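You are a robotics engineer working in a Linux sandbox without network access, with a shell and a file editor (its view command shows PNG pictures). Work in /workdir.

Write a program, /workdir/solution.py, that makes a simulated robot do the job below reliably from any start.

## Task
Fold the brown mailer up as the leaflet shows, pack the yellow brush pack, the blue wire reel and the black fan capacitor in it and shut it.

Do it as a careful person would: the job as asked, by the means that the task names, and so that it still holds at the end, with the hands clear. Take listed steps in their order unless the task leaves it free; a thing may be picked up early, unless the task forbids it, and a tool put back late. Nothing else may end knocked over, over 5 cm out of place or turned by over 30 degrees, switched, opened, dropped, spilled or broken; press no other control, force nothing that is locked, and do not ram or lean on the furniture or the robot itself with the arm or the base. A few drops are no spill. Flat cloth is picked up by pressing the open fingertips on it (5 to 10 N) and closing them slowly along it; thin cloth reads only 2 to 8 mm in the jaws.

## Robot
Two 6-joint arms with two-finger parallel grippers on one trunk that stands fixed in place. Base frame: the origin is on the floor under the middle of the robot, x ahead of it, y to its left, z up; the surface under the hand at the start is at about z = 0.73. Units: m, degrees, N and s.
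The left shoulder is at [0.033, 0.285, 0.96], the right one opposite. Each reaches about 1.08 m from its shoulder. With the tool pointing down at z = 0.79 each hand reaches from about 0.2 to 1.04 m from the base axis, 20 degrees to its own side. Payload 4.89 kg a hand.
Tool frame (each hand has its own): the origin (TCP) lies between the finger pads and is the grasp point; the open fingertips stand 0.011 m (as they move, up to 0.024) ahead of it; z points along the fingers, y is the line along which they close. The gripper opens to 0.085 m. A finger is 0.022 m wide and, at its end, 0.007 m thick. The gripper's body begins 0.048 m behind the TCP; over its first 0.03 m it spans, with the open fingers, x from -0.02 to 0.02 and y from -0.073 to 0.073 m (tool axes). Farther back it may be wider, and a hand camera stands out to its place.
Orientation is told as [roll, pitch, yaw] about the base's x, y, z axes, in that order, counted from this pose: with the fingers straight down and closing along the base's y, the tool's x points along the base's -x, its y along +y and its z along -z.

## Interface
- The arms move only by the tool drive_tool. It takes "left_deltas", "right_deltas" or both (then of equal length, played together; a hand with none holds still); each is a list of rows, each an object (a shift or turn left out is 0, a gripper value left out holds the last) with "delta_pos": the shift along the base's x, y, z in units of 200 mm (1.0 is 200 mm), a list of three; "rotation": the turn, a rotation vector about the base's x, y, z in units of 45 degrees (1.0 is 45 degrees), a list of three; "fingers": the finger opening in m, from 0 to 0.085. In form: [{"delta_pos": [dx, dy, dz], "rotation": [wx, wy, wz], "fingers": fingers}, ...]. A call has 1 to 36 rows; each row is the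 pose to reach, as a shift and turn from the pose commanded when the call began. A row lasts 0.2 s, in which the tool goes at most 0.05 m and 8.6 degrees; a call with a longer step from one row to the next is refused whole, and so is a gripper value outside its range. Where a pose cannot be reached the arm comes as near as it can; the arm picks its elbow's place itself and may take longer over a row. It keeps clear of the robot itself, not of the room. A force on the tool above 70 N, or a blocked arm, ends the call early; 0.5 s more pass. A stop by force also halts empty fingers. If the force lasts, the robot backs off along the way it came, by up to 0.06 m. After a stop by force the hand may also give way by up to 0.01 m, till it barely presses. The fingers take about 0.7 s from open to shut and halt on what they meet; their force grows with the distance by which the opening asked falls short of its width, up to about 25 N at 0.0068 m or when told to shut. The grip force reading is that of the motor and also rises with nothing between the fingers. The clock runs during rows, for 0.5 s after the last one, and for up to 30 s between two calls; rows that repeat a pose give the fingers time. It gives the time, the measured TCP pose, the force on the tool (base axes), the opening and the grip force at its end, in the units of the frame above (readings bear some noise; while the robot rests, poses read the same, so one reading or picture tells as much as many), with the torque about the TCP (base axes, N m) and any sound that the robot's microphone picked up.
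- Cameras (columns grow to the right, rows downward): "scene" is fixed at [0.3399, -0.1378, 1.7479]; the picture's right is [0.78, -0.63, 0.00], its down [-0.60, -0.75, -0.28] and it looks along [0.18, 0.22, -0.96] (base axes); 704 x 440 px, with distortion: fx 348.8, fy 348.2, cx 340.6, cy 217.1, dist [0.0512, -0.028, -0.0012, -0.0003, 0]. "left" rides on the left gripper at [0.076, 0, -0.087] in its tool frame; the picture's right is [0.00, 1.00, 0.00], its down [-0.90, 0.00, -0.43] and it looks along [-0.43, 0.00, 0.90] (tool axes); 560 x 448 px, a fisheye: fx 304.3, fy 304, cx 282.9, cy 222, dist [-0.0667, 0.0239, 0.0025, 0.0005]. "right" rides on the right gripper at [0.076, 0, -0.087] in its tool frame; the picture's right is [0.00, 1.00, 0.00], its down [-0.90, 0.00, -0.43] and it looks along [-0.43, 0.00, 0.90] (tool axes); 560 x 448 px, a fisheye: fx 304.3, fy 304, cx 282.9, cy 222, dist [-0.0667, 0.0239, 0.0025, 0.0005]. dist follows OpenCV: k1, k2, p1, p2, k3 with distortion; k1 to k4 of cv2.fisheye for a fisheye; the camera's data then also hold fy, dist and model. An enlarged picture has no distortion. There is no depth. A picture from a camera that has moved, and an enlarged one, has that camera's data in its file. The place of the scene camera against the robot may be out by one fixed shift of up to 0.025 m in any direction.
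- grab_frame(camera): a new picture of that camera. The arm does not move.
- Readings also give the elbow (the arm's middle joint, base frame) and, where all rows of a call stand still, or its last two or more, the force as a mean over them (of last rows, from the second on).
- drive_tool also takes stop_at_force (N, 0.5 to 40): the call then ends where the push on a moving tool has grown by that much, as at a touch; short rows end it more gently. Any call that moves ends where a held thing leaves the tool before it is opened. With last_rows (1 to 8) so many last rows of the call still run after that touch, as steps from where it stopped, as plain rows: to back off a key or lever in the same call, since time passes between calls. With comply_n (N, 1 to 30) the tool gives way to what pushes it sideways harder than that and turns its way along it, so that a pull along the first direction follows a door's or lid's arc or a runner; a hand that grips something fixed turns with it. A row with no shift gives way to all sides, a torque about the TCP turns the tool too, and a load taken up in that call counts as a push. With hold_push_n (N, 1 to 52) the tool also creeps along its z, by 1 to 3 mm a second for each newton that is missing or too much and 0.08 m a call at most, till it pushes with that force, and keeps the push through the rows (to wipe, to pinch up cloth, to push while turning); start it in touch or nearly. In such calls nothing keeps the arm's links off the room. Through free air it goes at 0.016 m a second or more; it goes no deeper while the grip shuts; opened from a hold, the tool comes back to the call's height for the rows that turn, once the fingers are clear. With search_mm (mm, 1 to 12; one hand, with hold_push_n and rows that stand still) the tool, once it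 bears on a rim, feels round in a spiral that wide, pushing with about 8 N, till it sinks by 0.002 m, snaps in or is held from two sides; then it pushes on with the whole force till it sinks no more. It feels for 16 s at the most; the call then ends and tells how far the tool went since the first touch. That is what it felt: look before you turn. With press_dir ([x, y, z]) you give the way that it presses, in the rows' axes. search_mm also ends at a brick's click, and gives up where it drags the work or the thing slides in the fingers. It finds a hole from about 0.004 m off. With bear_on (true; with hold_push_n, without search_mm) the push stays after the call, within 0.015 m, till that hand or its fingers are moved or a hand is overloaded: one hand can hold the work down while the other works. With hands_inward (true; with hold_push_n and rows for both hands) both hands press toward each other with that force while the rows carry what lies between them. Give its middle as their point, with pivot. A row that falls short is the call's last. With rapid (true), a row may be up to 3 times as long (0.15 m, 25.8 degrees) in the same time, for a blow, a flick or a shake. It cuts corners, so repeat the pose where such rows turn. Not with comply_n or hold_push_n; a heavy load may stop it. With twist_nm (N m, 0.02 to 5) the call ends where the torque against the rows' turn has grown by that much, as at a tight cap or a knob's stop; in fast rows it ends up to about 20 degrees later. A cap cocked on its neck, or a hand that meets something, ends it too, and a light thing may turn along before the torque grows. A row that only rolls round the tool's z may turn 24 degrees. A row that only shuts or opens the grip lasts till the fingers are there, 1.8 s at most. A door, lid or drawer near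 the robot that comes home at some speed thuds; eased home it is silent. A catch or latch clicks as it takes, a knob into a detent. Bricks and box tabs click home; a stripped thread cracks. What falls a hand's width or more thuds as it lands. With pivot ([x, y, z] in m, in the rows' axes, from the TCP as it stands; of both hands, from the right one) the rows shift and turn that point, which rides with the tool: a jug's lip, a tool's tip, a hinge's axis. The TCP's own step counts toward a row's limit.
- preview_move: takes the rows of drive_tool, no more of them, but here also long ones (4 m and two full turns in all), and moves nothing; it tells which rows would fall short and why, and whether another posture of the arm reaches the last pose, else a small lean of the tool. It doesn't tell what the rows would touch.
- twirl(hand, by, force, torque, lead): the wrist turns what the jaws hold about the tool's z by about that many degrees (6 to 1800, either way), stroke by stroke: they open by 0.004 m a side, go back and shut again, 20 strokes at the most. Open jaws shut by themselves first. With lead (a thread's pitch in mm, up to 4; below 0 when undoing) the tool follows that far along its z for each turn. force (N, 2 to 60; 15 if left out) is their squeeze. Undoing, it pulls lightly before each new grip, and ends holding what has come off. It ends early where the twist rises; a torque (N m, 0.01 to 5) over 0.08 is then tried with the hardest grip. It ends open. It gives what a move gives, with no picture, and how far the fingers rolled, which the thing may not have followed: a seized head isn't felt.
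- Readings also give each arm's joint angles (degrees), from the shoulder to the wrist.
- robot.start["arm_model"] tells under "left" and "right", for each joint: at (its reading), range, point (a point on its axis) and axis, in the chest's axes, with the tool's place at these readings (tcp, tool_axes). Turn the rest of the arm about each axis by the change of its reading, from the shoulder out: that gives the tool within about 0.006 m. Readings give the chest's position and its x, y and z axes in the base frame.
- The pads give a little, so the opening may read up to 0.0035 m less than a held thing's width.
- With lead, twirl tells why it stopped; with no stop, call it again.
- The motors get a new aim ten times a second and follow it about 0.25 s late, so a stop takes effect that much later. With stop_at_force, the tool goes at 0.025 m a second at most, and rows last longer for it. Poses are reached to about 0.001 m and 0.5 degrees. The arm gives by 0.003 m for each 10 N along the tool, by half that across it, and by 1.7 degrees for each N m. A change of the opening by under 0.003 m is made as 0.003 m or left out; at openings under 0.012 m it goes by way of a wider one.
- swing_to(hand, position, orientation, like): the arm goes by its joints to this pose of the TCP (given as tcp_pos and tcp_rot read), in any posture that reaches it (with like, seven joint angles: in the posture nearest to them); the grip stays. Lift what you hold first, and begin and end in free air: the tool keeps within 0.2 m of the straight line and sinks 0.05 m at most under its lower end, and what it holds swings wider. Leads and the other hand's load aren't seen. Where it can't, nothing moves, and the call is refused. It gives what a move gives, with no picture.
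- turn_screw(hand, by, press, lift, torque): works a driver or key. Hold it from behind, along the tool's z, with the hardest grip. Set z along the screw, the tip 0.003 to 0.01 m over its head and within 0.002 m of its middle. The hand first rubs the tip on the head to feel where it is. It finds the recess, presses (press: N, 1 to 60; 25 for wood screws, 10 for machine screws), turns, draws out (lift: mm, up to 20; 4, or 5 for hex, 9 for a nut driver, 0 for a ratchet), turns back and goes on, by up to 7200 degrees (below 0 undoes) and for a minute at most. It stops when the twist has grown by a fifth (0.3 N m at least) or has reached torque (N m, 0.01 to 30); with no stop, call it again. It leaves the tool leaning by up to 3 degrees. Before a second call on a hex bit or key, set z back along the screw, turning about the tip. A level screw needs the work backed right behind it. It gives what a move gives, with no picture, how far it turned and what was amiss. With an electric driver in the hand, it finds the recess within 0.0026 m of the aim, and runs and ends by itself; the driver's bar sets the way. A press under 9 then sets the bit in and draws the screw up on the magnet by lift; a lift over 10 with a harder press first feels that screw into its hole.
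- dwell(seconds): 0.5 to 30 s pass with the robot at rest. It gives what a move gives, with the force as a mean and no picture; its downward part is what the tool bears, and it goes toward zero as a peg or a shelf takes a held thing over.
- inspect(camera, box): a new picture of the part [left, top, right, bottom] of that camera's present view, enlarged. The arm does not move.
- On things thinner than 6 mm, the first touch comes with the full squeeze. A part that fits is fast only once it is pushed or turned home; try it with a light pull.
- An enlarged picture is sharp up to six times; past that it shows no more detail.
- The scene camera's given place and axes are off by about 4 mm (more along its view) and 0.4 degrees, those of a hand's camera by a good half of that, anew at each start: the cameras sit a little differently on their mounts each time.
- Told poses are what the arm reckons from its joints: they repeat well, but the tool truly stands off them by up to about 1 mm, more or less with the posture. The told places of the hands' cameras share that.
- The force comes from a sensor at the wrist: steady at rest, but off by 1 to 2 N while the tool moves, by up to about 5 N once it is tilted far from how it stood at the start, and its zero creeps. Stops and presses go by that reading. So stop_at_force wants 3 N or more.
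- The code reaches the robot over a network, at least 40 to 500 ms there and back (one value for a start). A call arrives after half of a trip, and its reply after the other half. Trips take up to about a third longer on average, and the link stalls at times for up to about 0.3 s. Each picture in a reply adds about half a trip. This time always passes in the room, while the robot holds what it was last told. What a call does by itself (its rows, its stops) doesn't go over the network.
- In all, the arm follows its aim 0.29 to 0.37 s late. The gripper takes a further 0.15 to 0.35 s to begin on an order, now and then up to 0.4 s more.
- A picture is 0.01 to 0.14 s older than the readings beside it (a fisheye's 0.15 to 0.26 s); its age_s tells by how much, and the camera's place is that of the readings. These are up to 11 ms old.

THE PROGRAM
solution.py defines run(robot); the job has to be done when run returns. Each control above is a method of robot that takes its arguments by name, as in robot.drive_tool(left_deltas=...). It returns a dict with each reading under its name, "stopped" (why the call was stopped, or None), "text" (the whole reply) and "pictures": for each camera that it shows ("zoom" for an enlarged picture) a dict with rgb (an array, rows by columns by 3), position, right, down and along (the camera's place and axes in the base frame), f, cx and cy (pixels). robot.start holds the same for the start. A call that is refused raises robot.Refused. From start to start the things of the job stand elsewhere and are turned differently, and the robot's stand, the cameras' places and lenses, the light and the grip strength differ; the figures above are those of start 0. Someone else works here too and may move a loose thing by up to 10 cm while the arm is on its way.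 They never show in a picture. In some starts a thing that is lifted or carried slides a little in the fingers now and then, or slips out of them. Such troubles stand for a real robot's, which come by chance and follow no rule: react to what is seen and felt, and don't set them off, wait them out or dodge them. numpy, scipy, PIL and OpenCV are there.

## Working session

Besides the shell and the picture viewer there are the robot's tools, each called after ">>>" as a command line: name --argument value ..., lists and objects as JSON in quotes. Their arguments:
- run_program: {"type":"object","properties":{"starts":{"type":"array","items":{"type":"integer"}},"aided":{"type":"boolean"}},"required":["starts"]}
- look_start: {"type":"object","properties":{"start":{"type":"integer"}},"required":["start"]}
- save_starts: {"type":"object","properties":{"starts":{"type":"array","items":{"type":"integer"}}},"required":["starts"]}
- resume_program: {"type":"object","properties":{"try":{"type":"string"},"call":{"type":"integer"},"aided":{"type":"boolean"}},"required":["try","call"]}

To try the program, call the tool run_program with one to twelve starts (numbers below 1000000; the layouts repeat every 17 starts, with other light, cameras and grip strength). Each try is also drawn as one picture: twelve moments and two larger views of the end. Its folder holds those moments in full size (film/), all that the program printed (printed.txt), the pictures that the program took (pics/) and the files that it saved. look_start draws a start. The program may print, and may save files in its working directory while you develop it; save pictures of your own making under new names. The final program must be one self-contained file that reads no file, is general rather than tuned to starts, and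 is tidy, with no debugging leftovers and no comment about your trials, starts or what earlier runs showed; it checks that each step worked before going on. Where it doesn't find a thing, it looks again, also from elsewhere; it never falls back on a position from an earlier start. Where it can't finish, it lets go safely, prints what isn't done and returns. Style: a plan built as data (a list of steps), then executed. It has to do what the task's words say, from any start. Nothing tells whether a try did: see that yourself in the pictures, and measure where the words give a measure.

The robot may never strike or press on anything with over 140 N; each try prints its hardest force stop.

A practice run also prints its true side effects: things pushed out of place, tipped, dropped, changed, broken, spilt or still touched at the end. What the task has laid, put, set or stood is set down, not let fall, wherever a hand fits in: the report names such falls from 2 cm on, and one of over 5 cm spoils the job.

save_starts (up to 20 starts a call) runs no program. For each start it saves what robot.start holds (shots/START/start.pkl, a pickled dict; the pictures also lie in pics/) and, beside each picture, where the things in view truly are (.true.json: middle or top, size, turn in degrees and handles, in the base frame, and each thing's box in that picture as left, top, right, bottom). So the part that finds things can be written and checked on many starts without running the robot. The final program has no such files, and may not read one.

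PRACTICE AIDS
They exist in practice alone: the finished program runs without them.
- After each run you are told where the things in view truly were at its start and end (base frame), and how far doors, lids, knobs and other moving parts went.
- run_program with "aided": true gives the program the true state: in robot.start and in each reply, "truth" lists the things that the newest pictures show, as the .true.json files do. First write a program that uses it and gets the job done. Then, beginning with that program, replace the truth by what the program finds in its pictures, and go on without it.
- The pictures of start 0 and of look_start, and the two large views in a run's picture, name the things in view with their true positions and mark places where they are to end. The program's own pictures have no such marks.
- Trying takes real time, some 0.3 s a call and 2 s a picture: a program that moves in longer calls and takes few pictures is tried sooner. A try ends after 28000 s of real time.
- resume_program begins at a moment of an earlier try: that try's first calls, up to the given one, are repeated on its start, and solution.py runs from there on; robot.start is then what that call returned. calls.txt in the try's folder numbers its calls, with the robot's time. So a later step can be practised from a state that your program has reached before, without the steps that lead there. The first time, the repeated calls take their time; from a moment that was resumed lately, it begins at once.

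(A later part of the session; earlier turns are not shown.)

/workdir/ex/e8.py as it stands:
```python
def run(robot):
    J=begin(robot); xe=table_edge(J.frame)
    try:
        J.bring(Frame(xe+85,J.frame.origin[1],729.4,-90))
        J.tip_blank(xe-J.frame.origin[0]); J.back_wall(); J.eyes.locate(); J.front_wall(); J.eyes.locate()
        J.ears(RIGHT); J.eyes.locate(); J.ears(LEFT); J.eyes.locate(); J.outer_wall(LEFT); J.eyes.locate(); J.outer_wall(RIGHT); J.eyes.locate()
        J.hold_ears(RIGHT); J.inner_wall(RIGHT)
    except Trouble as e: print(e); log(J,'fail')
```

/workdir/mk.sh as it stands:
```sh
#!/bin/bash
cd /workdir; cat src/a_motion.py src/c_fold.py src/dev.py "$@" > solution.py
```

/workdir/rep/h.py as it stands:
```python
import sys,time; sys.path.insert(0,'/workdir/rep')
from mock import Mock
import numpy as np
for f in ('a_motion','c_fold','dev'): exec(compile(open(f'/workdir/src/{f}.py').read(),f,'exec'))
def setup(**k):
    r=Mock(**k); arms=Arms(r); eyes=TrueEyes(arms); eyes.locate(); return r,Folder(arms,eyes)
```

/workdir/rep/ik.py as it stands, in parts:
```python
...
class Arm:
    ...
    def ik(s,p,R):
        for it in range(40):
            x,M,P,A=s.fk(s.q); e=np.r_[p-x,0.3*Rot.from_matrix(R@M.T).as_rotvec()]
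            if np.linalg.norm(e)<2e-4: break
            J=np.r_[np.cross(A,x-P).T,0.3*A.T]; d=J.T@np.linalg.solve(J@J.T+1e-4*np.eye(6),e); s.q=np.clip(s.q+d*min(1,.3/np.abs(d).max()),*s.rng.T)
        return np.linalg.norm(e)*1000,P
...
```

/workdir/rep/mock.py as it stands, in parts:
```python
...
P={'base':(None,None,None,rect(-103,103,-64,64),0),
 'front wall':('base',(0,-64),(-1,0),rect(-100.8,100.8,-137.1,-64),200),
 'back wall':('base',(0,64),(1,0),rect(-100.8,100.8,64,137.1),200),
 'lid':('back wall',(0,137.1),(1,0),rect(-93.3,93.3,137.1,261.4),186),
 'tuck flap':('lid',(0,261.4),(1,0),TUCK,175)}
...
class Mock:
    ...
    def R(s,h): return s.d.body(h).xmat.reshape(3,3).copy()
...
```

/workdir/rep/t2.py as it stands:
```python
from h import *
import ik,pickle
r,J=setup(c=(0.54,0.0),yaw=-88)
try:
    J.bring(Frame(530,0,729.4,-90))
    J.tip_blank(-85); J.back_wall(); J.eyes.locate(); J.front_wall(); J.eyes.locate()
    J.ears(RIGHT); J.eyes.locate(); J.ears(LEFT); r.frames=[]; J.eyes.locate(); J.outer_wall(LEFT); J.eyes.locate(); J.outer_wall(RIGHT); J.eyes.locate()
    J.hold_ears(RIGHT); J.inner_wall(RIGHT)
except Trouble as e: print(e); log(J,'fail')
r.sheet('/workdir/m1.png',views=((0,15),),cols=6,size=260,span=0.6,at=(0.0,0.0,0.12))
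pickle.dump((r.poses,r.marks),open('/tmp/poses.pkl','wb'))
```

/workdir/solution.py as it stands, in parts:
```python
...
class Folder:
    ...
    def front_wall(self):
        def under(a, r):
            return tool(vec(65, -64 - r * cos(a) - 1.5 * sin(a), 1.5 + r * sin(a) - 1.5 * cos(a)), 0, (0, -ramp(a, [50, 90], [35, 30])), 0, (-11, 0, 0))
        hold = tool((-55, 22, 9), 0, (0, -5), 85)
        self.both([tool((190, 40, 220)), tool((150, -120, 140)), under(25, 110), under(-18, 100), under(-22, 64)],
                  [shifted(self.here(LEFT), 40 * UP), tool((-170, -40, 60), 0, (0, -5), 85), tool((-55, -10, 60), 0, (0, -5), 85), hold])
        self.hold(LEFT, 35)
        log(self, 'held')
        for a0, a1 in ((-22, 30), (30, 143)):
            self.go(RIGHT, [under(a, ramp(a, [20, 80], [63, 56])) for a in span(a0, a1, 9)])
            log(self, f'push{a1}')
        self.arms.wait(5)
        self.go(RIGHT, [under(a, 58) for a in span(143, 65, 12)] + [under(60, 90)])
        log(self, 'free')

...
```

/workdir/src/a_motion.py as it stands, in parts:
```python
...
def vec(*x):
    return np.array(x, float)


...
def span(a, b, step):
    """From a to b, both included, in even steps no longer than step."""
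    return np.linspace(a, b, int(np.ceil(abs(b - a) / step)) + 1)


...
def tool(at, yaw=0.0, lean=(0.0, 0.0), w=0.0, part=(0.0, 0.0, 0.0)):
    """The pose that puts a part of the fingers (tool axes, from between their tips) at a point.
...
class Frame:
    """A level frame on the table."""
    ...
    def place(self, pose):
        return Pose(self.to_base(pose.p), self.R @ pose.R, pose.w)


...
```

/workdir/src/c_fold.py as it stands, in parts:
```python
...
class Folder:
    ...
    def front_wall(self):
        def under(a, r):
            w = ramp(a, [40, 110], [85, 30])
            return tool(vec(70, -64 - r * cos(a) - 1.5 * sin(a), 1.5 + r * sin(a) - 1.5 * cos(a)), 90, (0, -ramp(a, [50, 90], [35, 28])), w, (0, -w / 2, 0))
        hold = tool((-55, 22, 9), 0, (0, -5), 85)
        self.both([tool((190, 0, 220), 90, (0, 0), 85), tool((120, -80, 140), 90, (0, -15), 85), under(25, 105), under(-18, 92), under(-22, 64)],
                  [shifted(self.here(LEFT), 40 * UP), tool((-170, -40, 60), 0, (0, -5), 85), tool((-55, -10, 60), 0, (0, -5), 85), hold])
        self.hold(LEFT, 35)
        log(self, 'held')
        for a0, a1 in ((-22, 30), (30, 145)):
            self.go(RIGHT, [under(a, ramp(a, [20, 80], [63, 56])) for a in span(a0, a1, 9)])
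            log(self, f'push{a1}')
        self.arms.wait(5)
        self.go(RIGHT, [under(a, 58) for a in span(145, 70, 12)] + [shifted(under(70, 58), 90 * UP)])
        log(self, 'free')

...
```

```bash
cd /workdir; sed -i 's/90, (0, -ramp(a, \[50, 90\], \[35, 28\])), w, (0, -w \/ 2, 0))/90, (0, -ramp(a, [50, 90], [35, 28])), w, (0, w \/ 2, 0))/' src/c_fold.py; cd rep;  python t2.py 2>&1 | cut -c1-420 > /tmp/o.txt; sed -n 19,28p /tmp/o.txt; tail -9 /tmp/o.txt
```

```text
49 held: B=77 lid=1 | 528 0 731 -89.9 t0 L[0.  0.6 35.2] R[0. 0. -0.]
       base / l padA 6; base / l padB 9; l outer wall / l padA 4 | gap 56
51 push30: F=32 B=76 lid=1 | 528 0 731 -89.9 t0 L[0.  0.6 35.2] R[0.1 -3.4 -2.1]
       base / l padA 5; base / l padB 9; l outer wall / l padA 4; front wall / r padA 3 | gap 0
54 push145: F=140 B=75 lid=1 lfe=-9 rfe=-9 | 528 0 731 -89.8 t0 L[0.  0.7 35.2] R[-0. -6.2 10.7]
       base / l padA 5; base / l padB 9; front wall / r padA 8; l outer wall / l padA 4; l front ear / l outer wall 11; r front ear / r outer wall 11; base / l front ear 78; base / r front ear 78 | gap 0
62 free: F=83 B=73 | 528 0 731 -89.8 t0 L[-0.  0.8 35.2] R[-0. -0. -0.]
       base / l front ear 69; base / r front ear 69; base / l padA 5; base / l padB 9; front wall / r padA 6; l front ear / l outer wall 3; r front ear / r outer wall 3; l outer wall / l padA 4 | gap 0
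75 back ear over: F=78 B=81 lid=1 rbe=155 | 528 0 731 -89.8 t0 L[-0.1 -0.2 28.2] R[0.9 -0.9 1. ]
       base / l padA 1; base / l padB 4; l outer wall / l padA 1; l outer wall / l padB 2; l inner wall / l padA 4; r back ear / r followerA 2; r back ear / r padA 5; r back ear / r outer wall 4; r lid wing / r sidebox 2; r back ear / r padwA 2; r back ear / r padwB 2; r back ear / r padB 2 | gap 54
       base / l front ear 2; base / r front ear 2; l front ear / l padB 11; l back ear / l padA 5; r followerA / r inner wall 1; r front ear / r outer wall 4; r inner wall / r padA 5; r back ear / r outer wall 3; front wall / r wall top 29 | gap 100
191 roll120: F=92 B=85 lid=1 lfe=89 rfe=90 lbe=87 rbe=90 lo=39 ro=88 rt=78 ri=40 | 531 4 731 -91.4 t0 L[-0.2 -0.6 15.3] R[0.8 0. 4.8]
       base / l front ear 3; base / r front ear 3; front wall / r wall top 26; l front ear / l padB 6; l back ear / l padA 5; r inner wall / r padA 5; r outer wall / r padB 6 | gap 100
192 roll150: F=92 B=85 lid=1 lfe=89 rfe=89 lbe=87 rbe=89 lo=39 ro=88 rt=76 ri=73 | 531 4 731 -91.4 t0 L[-0.2 -0.5 15.3] R[-0.8 0.1 4.4]
       base / l front ear 1; base / r front ear 1; front wall / r wall top 11; l front ear / l padB 6; l back ear / l padA 4; r outer wall / r padB 5; r inner wall / r padA 6; r back ear / r inner wall 6; r front ear / r inner wall 7; r back ear / r outer wall 1; r front ear / r outer wall 0 | gap 100
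195 squeezed: F=92 B=85 lid=1 lfe=89 rfe=89 lbe=87 rbe=89 lo=39 ro=90 rt=69 ri=107 | 531 4 731 -91.3 t0 L[-0.2 -0.5 15.3] R[-3.7 0.3 4.1]
       base / l front ear 4; base / r front ear 4; front wall / r wall top 181; l front ear / l padB 6; r front ear / r inner wall 137; l back ear / l padA 4; r back ear / r outer wall 6; r back ear / r inner wall 43; r outer wall / r padB 20; r inner wall / r padA 24; r front ear / r outer wall 4; r outer wall / r padwB 4; r inner wall / r padwA 1 | gap 93
197 done: F=92 B=85 lid=1 lfe=89 rfe=89 lbe=87 rbe=88 lo=39 ro=52 rt=43 ri=60 | 531 4 731 -91.3 t0 L[0.1 -0.3 15.3] R[-0. 0. -0.]
       front wall / r wall top 169; l front ear / l padB 11; r front ear / r outer wall 4; r front ear / r inner wall 101; l back ear / l padA 4; r back ear / r outer wall 6; r back ear / r inner wall 32; r outer wall / r padB 14; r outer wall / r padwB 4; r inner wall / r padA 20; r inner wall / r padwA 1; base / l front ear 1; base / r front ear 1; r padB / r wall top 2 | gap 84
```

```bash
cd /workdir; python - <<'E'
s=open('src/c_fold.py').read()
s=s.replace("hold = tool((-55, 22, 9), 0, (0, -5), 85)","hold = tool((-75, 24, 9), 0, (0, -5), 85)").replace("tool((-55, -10, 60), 0, (0, -5), 85), hold]","tool((-75, -10, 60), 0, (0, -5), 85), hold]").replace("return tool(vec(70, -64 - r","return tool(vec(76, -64 - r")
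s=s.replace("((-22, 30), (30, 145))","((-22, 30), (30, 143))").replace("span(145, 70, 12)","span(143, 70, 12)")
open('src/c_fold.py','w').write(s)
E
cd rep;  python t2.py 2>&1 | cut -c1-420 > /tmp/o.txt; sed -n 19,28p /tmp/o.txt | grep -o "gap.*"; cd ..; sed -i 's/        J.hold_ears(RIGHT); J.inner_wall(RIGHT)/        J.hold_ears(RIGHT); J.inner_wall(RIGHT)/' ex/e8.py; ./mk.sh ex/e8.py
```

```text
gap 77
gap 87
gap 63
gap 63
gap 78
```

>>> run_program --starts '[4,1]' --aided true

```text
start 4: the program ran to its end; ended at 170 s after 64 calls; force stops 0; side effects: spares box right side is still touched; picture: runs/022_start4/film.png
truly, at the start (base frame, m): brown mailer middle [0.53, 0.081, 0.731], turned -90.0 degrees; yellow brush pack middle [0.509, -0.268, 0.738], turned -179.0 degrees; brown mailer inside top [0.534, 0.081, 0.733], turned -90.0 degrees; blue wire reel middle [0.604, -0.215, 0.738], turned -136.0 degrees; black fan capacitor middle [0.59, 0.395, 0.738], turned 106.0 degrees; brown mailer right inner wall middle [0.531, -0.138, 0.731], turned to 0.0 degrees (shut 90.0, open 0.0); brown mailer right back ear middle [0.63, -0.047, 0.731], turned to 0.0 degrees (shut 90.0, open 0.0); brown mailer right wall top middle [0.531, -0.099, 0.731], turned to 0.0 degrees (shut 90.0, open 0.0); brown mailer right lid wing middle [0.73, -0.037, 0.731], turned to 0.0 degrees (shut 90.0, open 0.0); brown mailer right outer wall middle [0.531, -0.059, 0.731], turned to 0.0 degrees (shut 90.0, open 0.0); brown mailer left outer wall middle [0.529, 0.221, 0.731], turned to 0.0 degrees (shut 90.0, open 0.0); brown mailer left wall top middle [0.529, 0.261, 0.731], turned to 0.0 degrees (shut 90.0, open 0.0); brown mailer left front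 ear middle [0.43, 0.21, 0.731], turned to -0.0 degrees (shut 90.0, open 0.0); brown mailer left inner wall middle [0.529, 0.3, 0.731], turned to 0.0 degrees (shut 90.0, open 0.0); brown mailer left back ear middle [0.628, 0.211, 0.731], turned to 0.0 degrees (shut 90.0, open 0.0); brown mailer front wall middle [0.429, 0.081, 0.731], turned to 0.0 degrees (shut 90.0, open 0.0)
truly, at the end (base frame, m): brown mailer middle [0.437, 0.102, 0.731], turned -80.0 degrees; yellow brush pack middle [0.509, -0.268, 0.738], turned -179.0 degrees; brown mailer inside top [0.441, 0.102, 0.733], turned -80.0 degrees; blue wire reel middle [0.604, -0.215, 0.738], turned -136.0 degrees; black fan capacitor middle [0.59, 0.395, 0.738], turned 106.0 degrees; brown mailer right outer wall middle [0.462, -0.036, 0.731], turned to -0.1 degrees (shut 90.0, open 0.0); brown mailer right wall top middle [0.469, -0.075, 0.731], turned to 0.9 degrees (shut 90.0, open 0.0); brown mailer left wall top middle [0.405, 0.279, 0.732], turned to -0.4 degrees (shut 90.0, open 0.0); brown mailer left inner wall middle [0.398, 0.317, 0.732], turned to 0.4 degrees (shut 90.0, open 0.0); brown mailer left outer wall middle [0.412, 0.239, 0.732], turned to 0.0 degrees (shut 90.0, open 0.0); brown mailer right inner wall middle [0.476, -0.114, 0.732], turned to -0.1 degrees (shut 90.0, open 0.0); brown mailer right front ear middle [0.412, -0.004, 0.772], turned to 90.2 degrees (shut 90.0, open 0.0); brown mailer left front ear middle [0.343, 0.216, 0.766], turned to -0.8 degrees (shut 90.0, open 0.0); brown mailer right back ear middle [0.558, -0.008, 0.732], turned to 0.1 degrees (shut 90.0, open 0.0); brown mailer left back ear middle [0.512, 0.246, 0.732], turned to 0.1 degrees (shut 90.0, open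 0.0); brown mailer front wall middle [0.366, 0.089, 0.767], turned to 76.8 degrees (shut 90.0, open 0.0)
truly, parts that move: brown mailer right inner wall turns from 90 (shut) to 0 (open) degrees: 0 at the start, -0.3 to 0.1 on the way, -0.1 at the end; brown mailer right back ear turns from 90 (shut) to 0 (open) degrees: 0 at the start, 0 to 0.1 on the way, 0.1 at the end; brown mailer right wall top turns from 90 (shut) to 0 (open) degrees: 0 at the start, 0 to 1.1 on the way, 0.9 at the end; brown mailer right lid wing turns from 90 (shut) to 0 (open) degrees: 0 at the start, 0 to 0.3 on the way, 0.3 at the end; brown mailer right outer wall turns from 90 (shut) to 0 (open) degrees: 0 at the start, -0.5 to 0.1 on the way, -0.1 at the end; brown mailer left outer wall turns from 90 (shut) to 0 (open) degrees: 0 at the start, -0.1 to 0.3 on the way, 0 at the end; brown mailer left wall top turns from 90 (shut) to 0 (open) degrees: 0 at the start, -0.4 to 0.9 on the way, -0.4 at the end; brown mailer left front ear turns from 90 (shut) to 0 (open) degrees: -0 at the start, -8.4 to 0.2 on the way, -0.8 at the end
15 dragged [-111.6    0.     0. ] -0.2: lt=1 rt=1 | 453 81 732 -91.0 t0 L[-0.1 0.7 0.7] R[0.1 0.5 -0.1]
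25 dragged [-24.   0.   0.] 1.1: lt=1 rt=1 | 438 82 732 -90.0 t0 L[-0.3 0.7 0.4] R[-0.3 -0.1 -0.6]
31 seesaw: F=-5 B=-1 lt=1 | 433 82 759 -90.0 t17 L[1.2 -2.2 3.6] R[-1.2 0.  0.3]
36 on fork: F=-1 tuck=-1 | 430 100 756 -82.0 t17 L[-0.4 0.5 0.9] R[-0.3 -0.4 0. ]
43 held:  | 437 101 731 -80.0 t0 L[-0.2 1.9 24.2] R[-0.5 0.  0.3]
46 push70:  | 437 101 731 -80.0 t0 L[-0.4 2.2 23.7] R[-0.4 0.7 0.5]
49 back:  | 437 101 731 -80.0 t0 L[-0.4 1.6 24.1] R[-0.2 -0.1 0.3]
61 push95: lt=1 | 437 102 731 -80.0 t0 L[2.8 -1. 23.7] R[-0.4 0.4 0.7]
64 push149: lt=1 | 437 102 731 -80.0 t0 L[3.2 -1. 24. ] R[-0.2 0.3 0.4]
73 free: lt=1 | 437 102 731 -80.0 t0 L[2. -1.2 23.5] R[-1.2 0.3 0.8]
81 held: lt=1 | 437 102 731 -80.0 t0 L[-1.1 -0.4 30.8] R[-0.5 -0.8 -1.2]
83 push30: F=32 lt=1 | 437 102 731 -80.0 t0 L[-1.1 -0.3 31.3] R[-0.2 -2.8 -4.8]
87 push143: F=139 lfe=-8 rfe=-8 lt=1 | 437 102 731 -80.0 t0 L[-1.6 0.4 30.4] R[-0.7 -5.4 5.1]
97 free: F=81 lfe=-1 rfe=-1 lt=1 | 437 102 731 -80.0 t0 L[-1.1 -0.1 31.2] R[-0.2 -1.6 -1. ]
112 back ear over: F=81 lfe=-1 rfe=-1 | 437 102 731 -80.0 t0 L[-0.3 -1. 27.5] R[-0.6 -0.9 -0.8]
120 back ear free: lfe=-1 rfe=-1 | 437 102 731 -80.0 t0 L[-1. -1.1 27.5] R[-1.1 0.5 0.2]
129 front ear over: F=77 lfe=-1 rfe=154 | 437 102 731 -80.0 t0 L[-0.6 -0.3 27.1] R[0.5 1.1 0.9]
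137 front ear free: F=77 lfe=-1 rfe=100 | 437 102 731 -80.0 t0 L[-0.9 -0.1 26.6] R[-0.6 0.4 0.7]
160 back ear over: F=77 lfe=-1 rfe=90 rt=1 | 437 102 731 -80.0 t0 L[-0.8 0.3 -1.6] R[-1.8 -1.8 27.6]
168 back ear free: lfe=-1 rfe=90 rt=1 | 437 102 731 -80.0 t0 L[2. -0.8 -0.8] R[-0. -2.3 28. ]
the left hand was stopped: the pose is out of reach
170 fail: F=77 lfe=-1 rfe=90 rt=1 | 437 102 731 -80.0 t0 L[1.3 -1.1 -0.6] R[-0.7 -2.2 27.9]
    ! left hand out of reach, approached as far as the arm can: row 5 (row 5: the arm would meet the robot's body; short by 0.005 m and 4.0 degrees)

start 1: the program ran to its end; ended at 231 s after 95 calls; force stops 0; side effects: spares box right front ear is still touched; picture: runs/022_start1/film.png
truly, at the start (base frame, m): brown mailer middle [0.683, 0.056, 0.731], turned -81.0 degrees; yellow brush pack middle [0.644, -0.346, 0.738], turned 118.0 degrees; brown mailer inside top [0.687, 0.057, 0.733], turned -81.0 degrees; blue wire reel middle [0.819, -0.274, 0.738], turned 70.0 degrees; black fan capacitor middle [0.748, 0.376, 0.738], turned 116.0 degrees; brown mailer left front ear middle [0.565, 0.169, 0.731], turned to -0.0 degrees (shut 90.0, open 0.0); brown mailer left wall top middle [0.656, 0.234, 0.731], turned to 0.0 degrees (shut 90.0, open 0.0); brown mailer left outer wall middle [0.662, 0.195, 0.731], turned to 0.0 degrees (shut 90.0, open 0.0); brown mailer left inner wall middle [0.65, 0.273, 0.731], turned to 0.0 degrees (shut 90.0, open 0.0); brown mailer front wall middle [0.584, 0.041, 0.731], turned to 0.0 degrees (shut 90.0, open 0.0); brown mailer left back ear middle [0.761, 0.199, 0.731], turned to 0.0 degrees (shut 90.0, open 0.0); brown mailer right front ear middle [0.605,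 -0.086, 0.731], turned to -0.0 degrees (shut 90.0, open 0.0); brown mailer back wall middle [0.783, 0.072, 0.731], turned to -0.0 degrees (shut 90.0, open 0.0); brown mailer right inner wall middle [0.717, -0.16, 0.731], turned to 0.0 degrees (shut 90.0, open 0.0); brown mailer right wall top middle [0.711, -0.121, 0.731], turned to 0.0 degrees (shut 90.0, open 0.0); brown mailer right outer wall middle [0.705, -0.082, 0.731], turned to 0.0 degrees (shut 90.0, open 0.0)
truly, at the end (base frame, m): brown mailer middle [0.647, 0.18, 0.747], turned -104.0 degrees; yellow brush pack middle [0.644, -0.346, 0.738], turned 118.0 degrees; brown mailer inside top [0.652, 0.179, 0.748], turned -104.0 degrees; blue wire reel middle [0.819, -0.274, 0.738], turned 70.0 degrees; black fan capacitor middle [0.785, 0.375, 0.738], turned 98.0 degrees; brown mailer right front ear middle [0.575, 0.071, 0.793], turned to 37.9 degrees (shut 90.0, open 0.0); brown mailer right outer wall middle [0.615, 0.044, 0.745], turned to 1.2 degrees (shut 90.0, open 0.0); brown mailer right wall top middle [0.606, 0.006, 0.745], turned to 0.7 degrees (shut 90.0, open 0.0); brown mailer right inner wall middle [0.597, -0.033, 0.746], turned to 0.1 degrees (shut 90.0, open 0.0); brown mailer left front ear middle [0.638, 0.284, 0.798], turned to 90.0 degrees (shut 90.0, open 0.0); brown mailer front wall middle [0.587, 0.194, 0.797], turned to 78.5 degrees (shut 90.0, open 0.0); brown mailer right back ear middle [0.711, 0.033, 0.74], turned to 0.4 degrees (shut 90.0, open 0.0); brown mailer left outer wall middle [0.68, 0.317, 0.75], turned to -0.8 degrees (shut 90.0, open 0.0); brown mailer left wall top middle [0.689, 0.355, 0.75], turned to 0.7 degrees (shut 90.0, open 0.0); brown mailer left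 inner wall middle [0.699, 0.393, 0.751], turned to 0.6 degrees (shut 90.0, open 0.0); brown mailer back wall middle [0.743, 0.158, 0.743], turned to 26.9 degrees (shut 90.0, open 0.0)
truly, parts that move: brown mailer left front ear turns from 90 (shut) to 0 (open) degrees: -0 at the start, -7.7 to 154.1 on the way, 90 at the end; brown mailer left wall top turns from 90 (shut) to 0 (open) degrees: 0 at the start, -0.8 to 1 on the way, 0.7 at the end; brown mailer left outer wall turns from 90 (shut) to 0 (open) degrees: 0 at the start, -0.8 to 4.8 on the way, -0.8 at the end; brown mailer left inner wall turns from 90 (shut) to 0 (open) degrees: 0 at the start, -0.1 to 0.7 on the way, 0.6 at the end; brown mailer front wall turns from 90 (shut) to 0 (open) degrees: 0 at the start, -5.3 to 138.8 on the way, 78.5 at the end; brown mailer left back ear turns from 90 (shut) to 0 (open) degrees: 0 at the start, -2.6 to 0 on the way, -1.5 at the end; brown mailer right front ear turns from 90 (shut) to 0 (open) degrees: -0 at the start, -7.7 to 146.1 on the way, 37.9 at the end; brown mailer back wall turns from 90 (shut) to 0 (open) degrees: -0 at the start, -1.5 to 85.9 on the way, 26.9 at the end
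t=1 rt=1 | 643 56 732 -89.0 t0 L[-0. -0.4 -0.3] R[-0.5 0.1 0. ]
43 seesaw: F=-5 B=-1 lt=1 | 635 56 767 -89.0 t21 L[-0.2 -2.5 4.4] R[-2. -0.8 -1.9]
47 on fork: F=-1 B=1 lid=1 lt=1 rw=-1 | 631 67 759 -84.0 t18 L[0.5 -0.2 -0.3] R[-1. -0.9 -2.4]
54 held: F=1 B=22 lid=11 tuck=1 lt=1 rw=-1 | 645 72 731 -79.0 t0 L[-1.3 -1.8 27.2] R[-0.4 -0.2 -3.2]
58 push70: F=1 B=86 lid=10 tuck=2 lt=1 rw=-1 | 646 73 731 -78.0 t0 L[-2.9 1.4 25.9] R[2.  1.9 -1.8]
61 back: F=1 B=33 tuck=1 lt=1 rw=-1 | 646 73 731 -78.0 t0 L[-2.1 0.2 26.2] R[-1.9 -1.4 -1.4]
75 push95: F=1 B=33 lbe=-3 lt=1 | 646 73 732 -78.0 t0 L[1.3 -1.5 19.7] R[-1.2 -0.6 -1.6]
78 push149: F=1 B=33 lbe=-3 lt=1 | 646 73 732 -78.0 t0 L[1.2 -1.6 19.9] R[-1.3 -0.8 -1.1]
88 free: F=1 B=33 lbe=-3 lt=1 rw=-1 | 646 73 732 -78.0 t0 L[-0.2 -2.2 19.6] R[-1.6 -0.9 -1.2]
99 held: F=1 B=33 lbe=-2 lt=1 rt=1 | 646 73 731 -78.0 t0 L[0.5 -0. 32. ] R[0.7 -1.3 -0.5]
101 push30: F=32 B=33 lbe=-2 lt=1 rt=1 | 646 73 731 -78.0 t0 L[0.1 -0.1 31.8] R[-0.6 -3.8 -3.6]
104 push143: F=138 B=33 lfe=-6 rfe=-6 lbe=-2 lt=1 rt=1 | 646 73 731 -78.0 t0 L[0.3 0.5 31.4] R[2. -6.  6.6]
114 free: F=81 B=33 lfe=-1 rfe=-1 lbe=-2 lt=1 | 646 73 731 -78.0 t0 L[-0.  0.4 31.9] R[0.9 -1. -0.6]
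133 back ear over: F=80 B=32 lfe=-1 rfe=-1 lbe=-1 lt=-1 li=1 | 642 89 731 -76.0 t0 L[-9.3 -5.1 28.1] R[0.2 -1.3 -0.2]
142 back ear free: F=79 lfe=-1 rfe=-1 lbe=-1 lt=-1 li=1 | 642 88 731 -76.0 t0 L[-9.4 -5.2 28.2] R[-1.1 -0.8 -1.3]
150 front ear over: F=76 lfe=-1 rfe=146 lbe=-1 lt=-1 li=1 | 643 88 731 -76.0 t0 L[-7.2 -3.5 27.2] R[0.3 0.6 1.1]
158 front ear free: F=76 lfe=-1 rfe=86 lbe=-1 lt=-1 li=1 | 643 88 731 -76.0 t0 L[-7.4 -3.9 27.7] R[-1.2 -1.3 -1.1]
182 back ear over: F=76 B=23 lfe=-1 rfe=86 lbe=-2 rt=1 | 643 88 731 -76.0 t0 L[-0.  0.3 0.3] R[-1.3 -2. 28.4]
190 back ear free: B=23 lfe=-1 rfe=86 lbe=-2 li=1 rt=1 | 643 88 731 -76.0 t0 L[0. -1. -0.3] R[0. -2.9 28.5]
199 front ear over: F=78 B=24 lfe=154 rfe=85 lbe=-2 rt=1 | 643 88 731 -76.0 t0 L[-1.  0.7 0.2] R[-1.2 -2.3 27.7]
208 front ear free: F=78 lfe=99 rfe=85 lbe=-2 li=1 rt=1 | 643 88 731 -76.0 t0 L[0.2 -0.9 0.6] R[-0.3 -2. 28. ]
215 pinched: F=74 B=26 lfe=90 rfe=49 lo=-1 ro=1 rt=1 | 640 174 750 -105.0 t16 L[-0.3 -1.5 0.1] R[-0.6 -1.1 0.7]
217 tilted: F=84 B=27 lfe=90 rfe=45 lo=5 lt=1 rt=1 | 656 181 776 -102.0 t26 L[-0.2 -1.6 0. ] R[-0.4 -0.6 0.4]
the right hand met -0.2 N where it should meet 12.0 N
230 fail: F=78 B=27 lfe=90 rfe=38 lo=-1 lt=1 li=1 ro=1 rt=1 | 647 180 747 -104.0 t12 L[-0.1 -1.4 0.4] R[0.3 0.1 -0.1]
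```

```bash
cd /workdir/rep; cat > t5.py <<'E'
from h import *
import ik
D={(-60,0):[180,180,280,290,290,370,310,420,420],(-60,90):[220,220,280,240,260,370,260,420,420],(40,0):[180,180,260,290,290,360,310,410,400],(40,90):[220,220,260,240,240,360,260,410,400]}
F=Frame(0,0,729.4,-90)
for (y,yaw),X in D.items():
    for (lv,lu),x in zip([(lv,lu) for lv in (0,-20,-35) for lu in (0,25,45)],X):
        a=ik.Arm('right')
        for t in np.linspace(0,1,10):
            p=F.place(tool((-y,500+(x+5-500)*t,-20),yaw*t,(lu*t,lv*t))); e,P=a.ik(p.p/1000,p.R)
        cam=p.p+p.R@vec(80,0,-100)
        print(y,yaw,lu,lv,x,'q',np.degrees(a.q).round(0),'w1',(P[3]*1000).round(),'w1b',(P[4]*1000).round(),'w2',(P[5]*1000).round(),'cam',cam.round())
E
python t5.py
```

```text
-60 0 0 0 180 q [ 50.  22. 144. 165.  90.  50.] w1 [ 219. -218.  976.] w1b [ 121. -137.  976.] w2 [185. -60. 876.] cam [105. -60. 834.]
-60 0 25 0 180 q [ 34.  36. 159. 210.  70.  37.] w1 [ 177. -332.  926.] w1b [ 105. -227.  926.] w2 [ 185. -130.  861.] cam [ 105. -113.  822.]
-60 0 45 0 280 q [  9.  50. 157. 215.  46.  13.] w1 [ 207. -390.  883.] w1b [ 187. -264.  883.] w2 [ 285. -178.  827.] cam [ 205. -148.  798.]
-60 0 0 -20 290 q [ 48.  31. 142. 186. 105.  46.] w1 [ 233. -217.  937.] w1b [ 139. -132.  937.] w2 [238. -60. 866.] cam [177. -60. 799.]
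-60 0 25 -20 290 q [ 32.  47. 154. 231.  80.  35.] w1 [ 201. -324.  885.] w1b [ 134. -216.  885.] w2 [ 240. -129.  851.] cam [ 178. -106.  789.]
-60 0 45 -20 370 q [ 10.  60. 149. 242.  51.  22.] w1 [ 231. -384.  830.] w1b [ 210. -259.  830.] w2 [ 324. -175.  818.] cam [ 261. -136.  766.]
-60 0 0 -35 310 q [ 53.  41. 142. 206. 117.  48.] w1 [ 208. -210.  889.] w1b [ 107. -134.  889.] w2 [219. -60. 846.] cam [178. -60. 766.]
-60 0 25 -35 420 q [ 26.  53. 143. 239.  83.  28.] w1 [ 266. -312.  837.] w1b [ 211. -198.  837.] w2 [ 332. -126.  831.] cam [290. -99. 756.]
-60 0 45 -35 420 q [ 12.  69. 142. 260.  57.  27.] w1 [ 250. -374.  779.] w1b [ 224. -250.  779.] w2 [ 339. -170.  800.] cam [ 294. -125.  736.]
-60 90 0 0 220 q [ 46.  23. 141. 164.  90. -44.] w1 [ 246. -220.  976.] w1b [ 155. -131.  976.] w2 [225. -60. 876.] cam [ 225. -140.  834.]
-60 90 25 0 220 q [ 29.  33. 156. 202.  68. -58.] w1 [ 203. -331.  929.] w1b [ 140. -221.  929.] w2 [ 225. -130.  861.] cam [ 225. -185.  789.]
-60 90 45 0 280 q [  9.  50. 157. 215.  46. -77.] w1 [ 207. -390.  883.] w1b [ 187. -264.  883.] w2 [ 285. -178.  827.] cam [ 285. -205.  741.]
-60 90 0 -20 240 q [ 54.  30. 145. 186. 106. -37.] w1 [ 200. -213.  939.] w1b [  97. -139.  939.] w2 [188. -60. 866.] cam [ 202. -140.  827.]
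-60 90 25 -20 260 q [ 36.  49. 156. 236.  82. -52.] w1 [ 182. -324.  884.] w1b [ 107. -221.  884.] w2 [ 210. -129.  851.] cam [ 230. -184.  782.]
-60 90 45 -20 370 q [ 10.  60. 149. 243.  51. -68.] w1 [ 231. -384.  830.] w1b [ 210. -259.  830.] w2 [ 324. -175.  818.] cam [ 347. -203.  735.]
-60 90 0 -35 260 q [ 60.  40. 144. 203. 120. -35.] w1 [ 175. -205.  895.] w1b [  65. -142.  895.] w2 [169. -60. 846.] cam [ 193. -140.  812.]
-60 90 25 -35 420 q [ 26.  53. 143. 239.  83. -62.] w1 [ 266. -312.  837.] w1b [ 211. -198.  837.] w2 [ 332. -126.  831.] cam [ 366. -182.  769.]
-60 90 45 -35 420 q [ 12.  69. 142. 260.  57. -63.] w1 [ 249. -374.  779.] w1b [ 224. -250.  779.] w2 [ 339. -170.  800.] cam [ 378. -200.  724.]
40 0 0 0 180 q [ 58.  28. 128. 156.  90.  58.] w1 [ 241. -112.  976.] w1b [133. -45. 976.] w2 [185.  40. 876.] cam [105.  40. 834.]
40 0 25 0 180 q [ 49.  35. 144. 198.  74.  52.] w1 [ 219. -227.  918.] w1b [ 123. -144.  918.] w2 [185. -30. 861.] cam [105. -13. 822.]
40 0 45 0 260 q [ 30.  50. 145. 222.  52.  39.] w1 [ 250. -303.  854.] w1b [ 187. -193.  854.] w2 [265. -78. 827.] cam [185. -48. 798.]
40 0 0 -20 290 q [ 57.  34. 127. 173. 107.  55.] w1 [ 256. -112.  940.] w1b [150. -42. 940.] w2 [238.  40. 866.] cam [177.  40. 799.]
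40 0 25 -20 290 q [ 47.  42. 140. 214.  87.  47.] w1 [ 240. -219.  883.] w1b [ 148. -132.  883.] w2 [240. -29. 851.] cam [178.  -6. 789.]
40 0 45 -20 360 q [ 29.  56. 138. 237.  63.  40.] w1 [ 280. -291.  816.] w1b [ 219. -180.  816.] w2 [314. -75. 818.] cam [251. -36. 766.]
40 0 0 -35 310 q [ 61.  41. 127. 187. 120.  56.] w1 [ 227. -104.  896.] w1b [116. -43. 896.] w2 [219.  40. 846.] cam [178.  40. 766.]
40 0 25 -35 410 q [ 41.  51. 131. 225.  93.  39.] w1 [ 294. -210.  837.] w1b [ 211. -114.  836.] w2 [322. -26. 831.] cam [280.   1. 756.]
40 0 45 -35 400 q [ 31.  64. 133. 252.  73.  40.] w1 [ 285. -275.  773.] w1b [ 219. -166.  773.] w2 [319. -70. 800.] cam [274. -25. 736.]
40 90 0 0 220 q [ 54.  29. 126. 155.  90. -36.] w1 [ 270. -115.  976.] w1b [167. -41. 976.] w2 [225.  40. 876.] cam [225. -40. 834.]
40 90 25 0 220 q [ 44.  34. 142. 194.  72. -43.] w1 [ 245. -230.  920.] w1b [ 157. -139.  920.] w2 [225. -30. 861.] cam [225. -85. 789.]
40 90 45 0 260 q [ 30.  50. 145. 222.  52. -51.] w1 [ 250. -303.  854.] w1b [ 187. -193.  854.] w2 [265. -78. 827.] cam [ 265. -105.  741.]
40 90 0 -20 240 q [ 62.  33. 129. 172. 108. -30.] w1 [ 219. -107.  943.] w1b [107. -47. 943.] w2 [188.  40. 866.] cam [202. -40. 827.]
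40 90 25 -20 240 q [ 53.  43. 143. 217.  91. -37.] w1 [ 207. -215.  883.] w1b [ 105. -138.  883.] w2 [190. -29. 851.] cam [210. -84. 782.]
40 90 45 -20 360 q [ 29.  56. 138. 237.  63. -50.] w1 [ 280. -291.  816.] w1b [ 219. -180.  816.] w2 [314. -75. 818.] cam [ 337. -103.  735.]
40 90 0 -35 260 q [ 67.  40. 129. 185. 122. -28.] w1 [191. -99. 901.] w1b [ 74. -49. 901.] w2 [169.  40. 846.] cam [193. -40. 812.]
40 90 25 -35 410 q [ 41.  51. 131. 225.  93. -51.] w1 [ 294. -210.  836.] w1b [ 211. -114.  836.] w2 [322. -26. 831.] cam [356. -82. 769.]
40 90 45 -35 400 q [ 31.  64. 133. 252.  73. -50.] w1 [ 285. -275.  773.] w1b [ 219. -166.  773.] w2 [319. -70. 800.] cam [ 358. -100.  724.]
```

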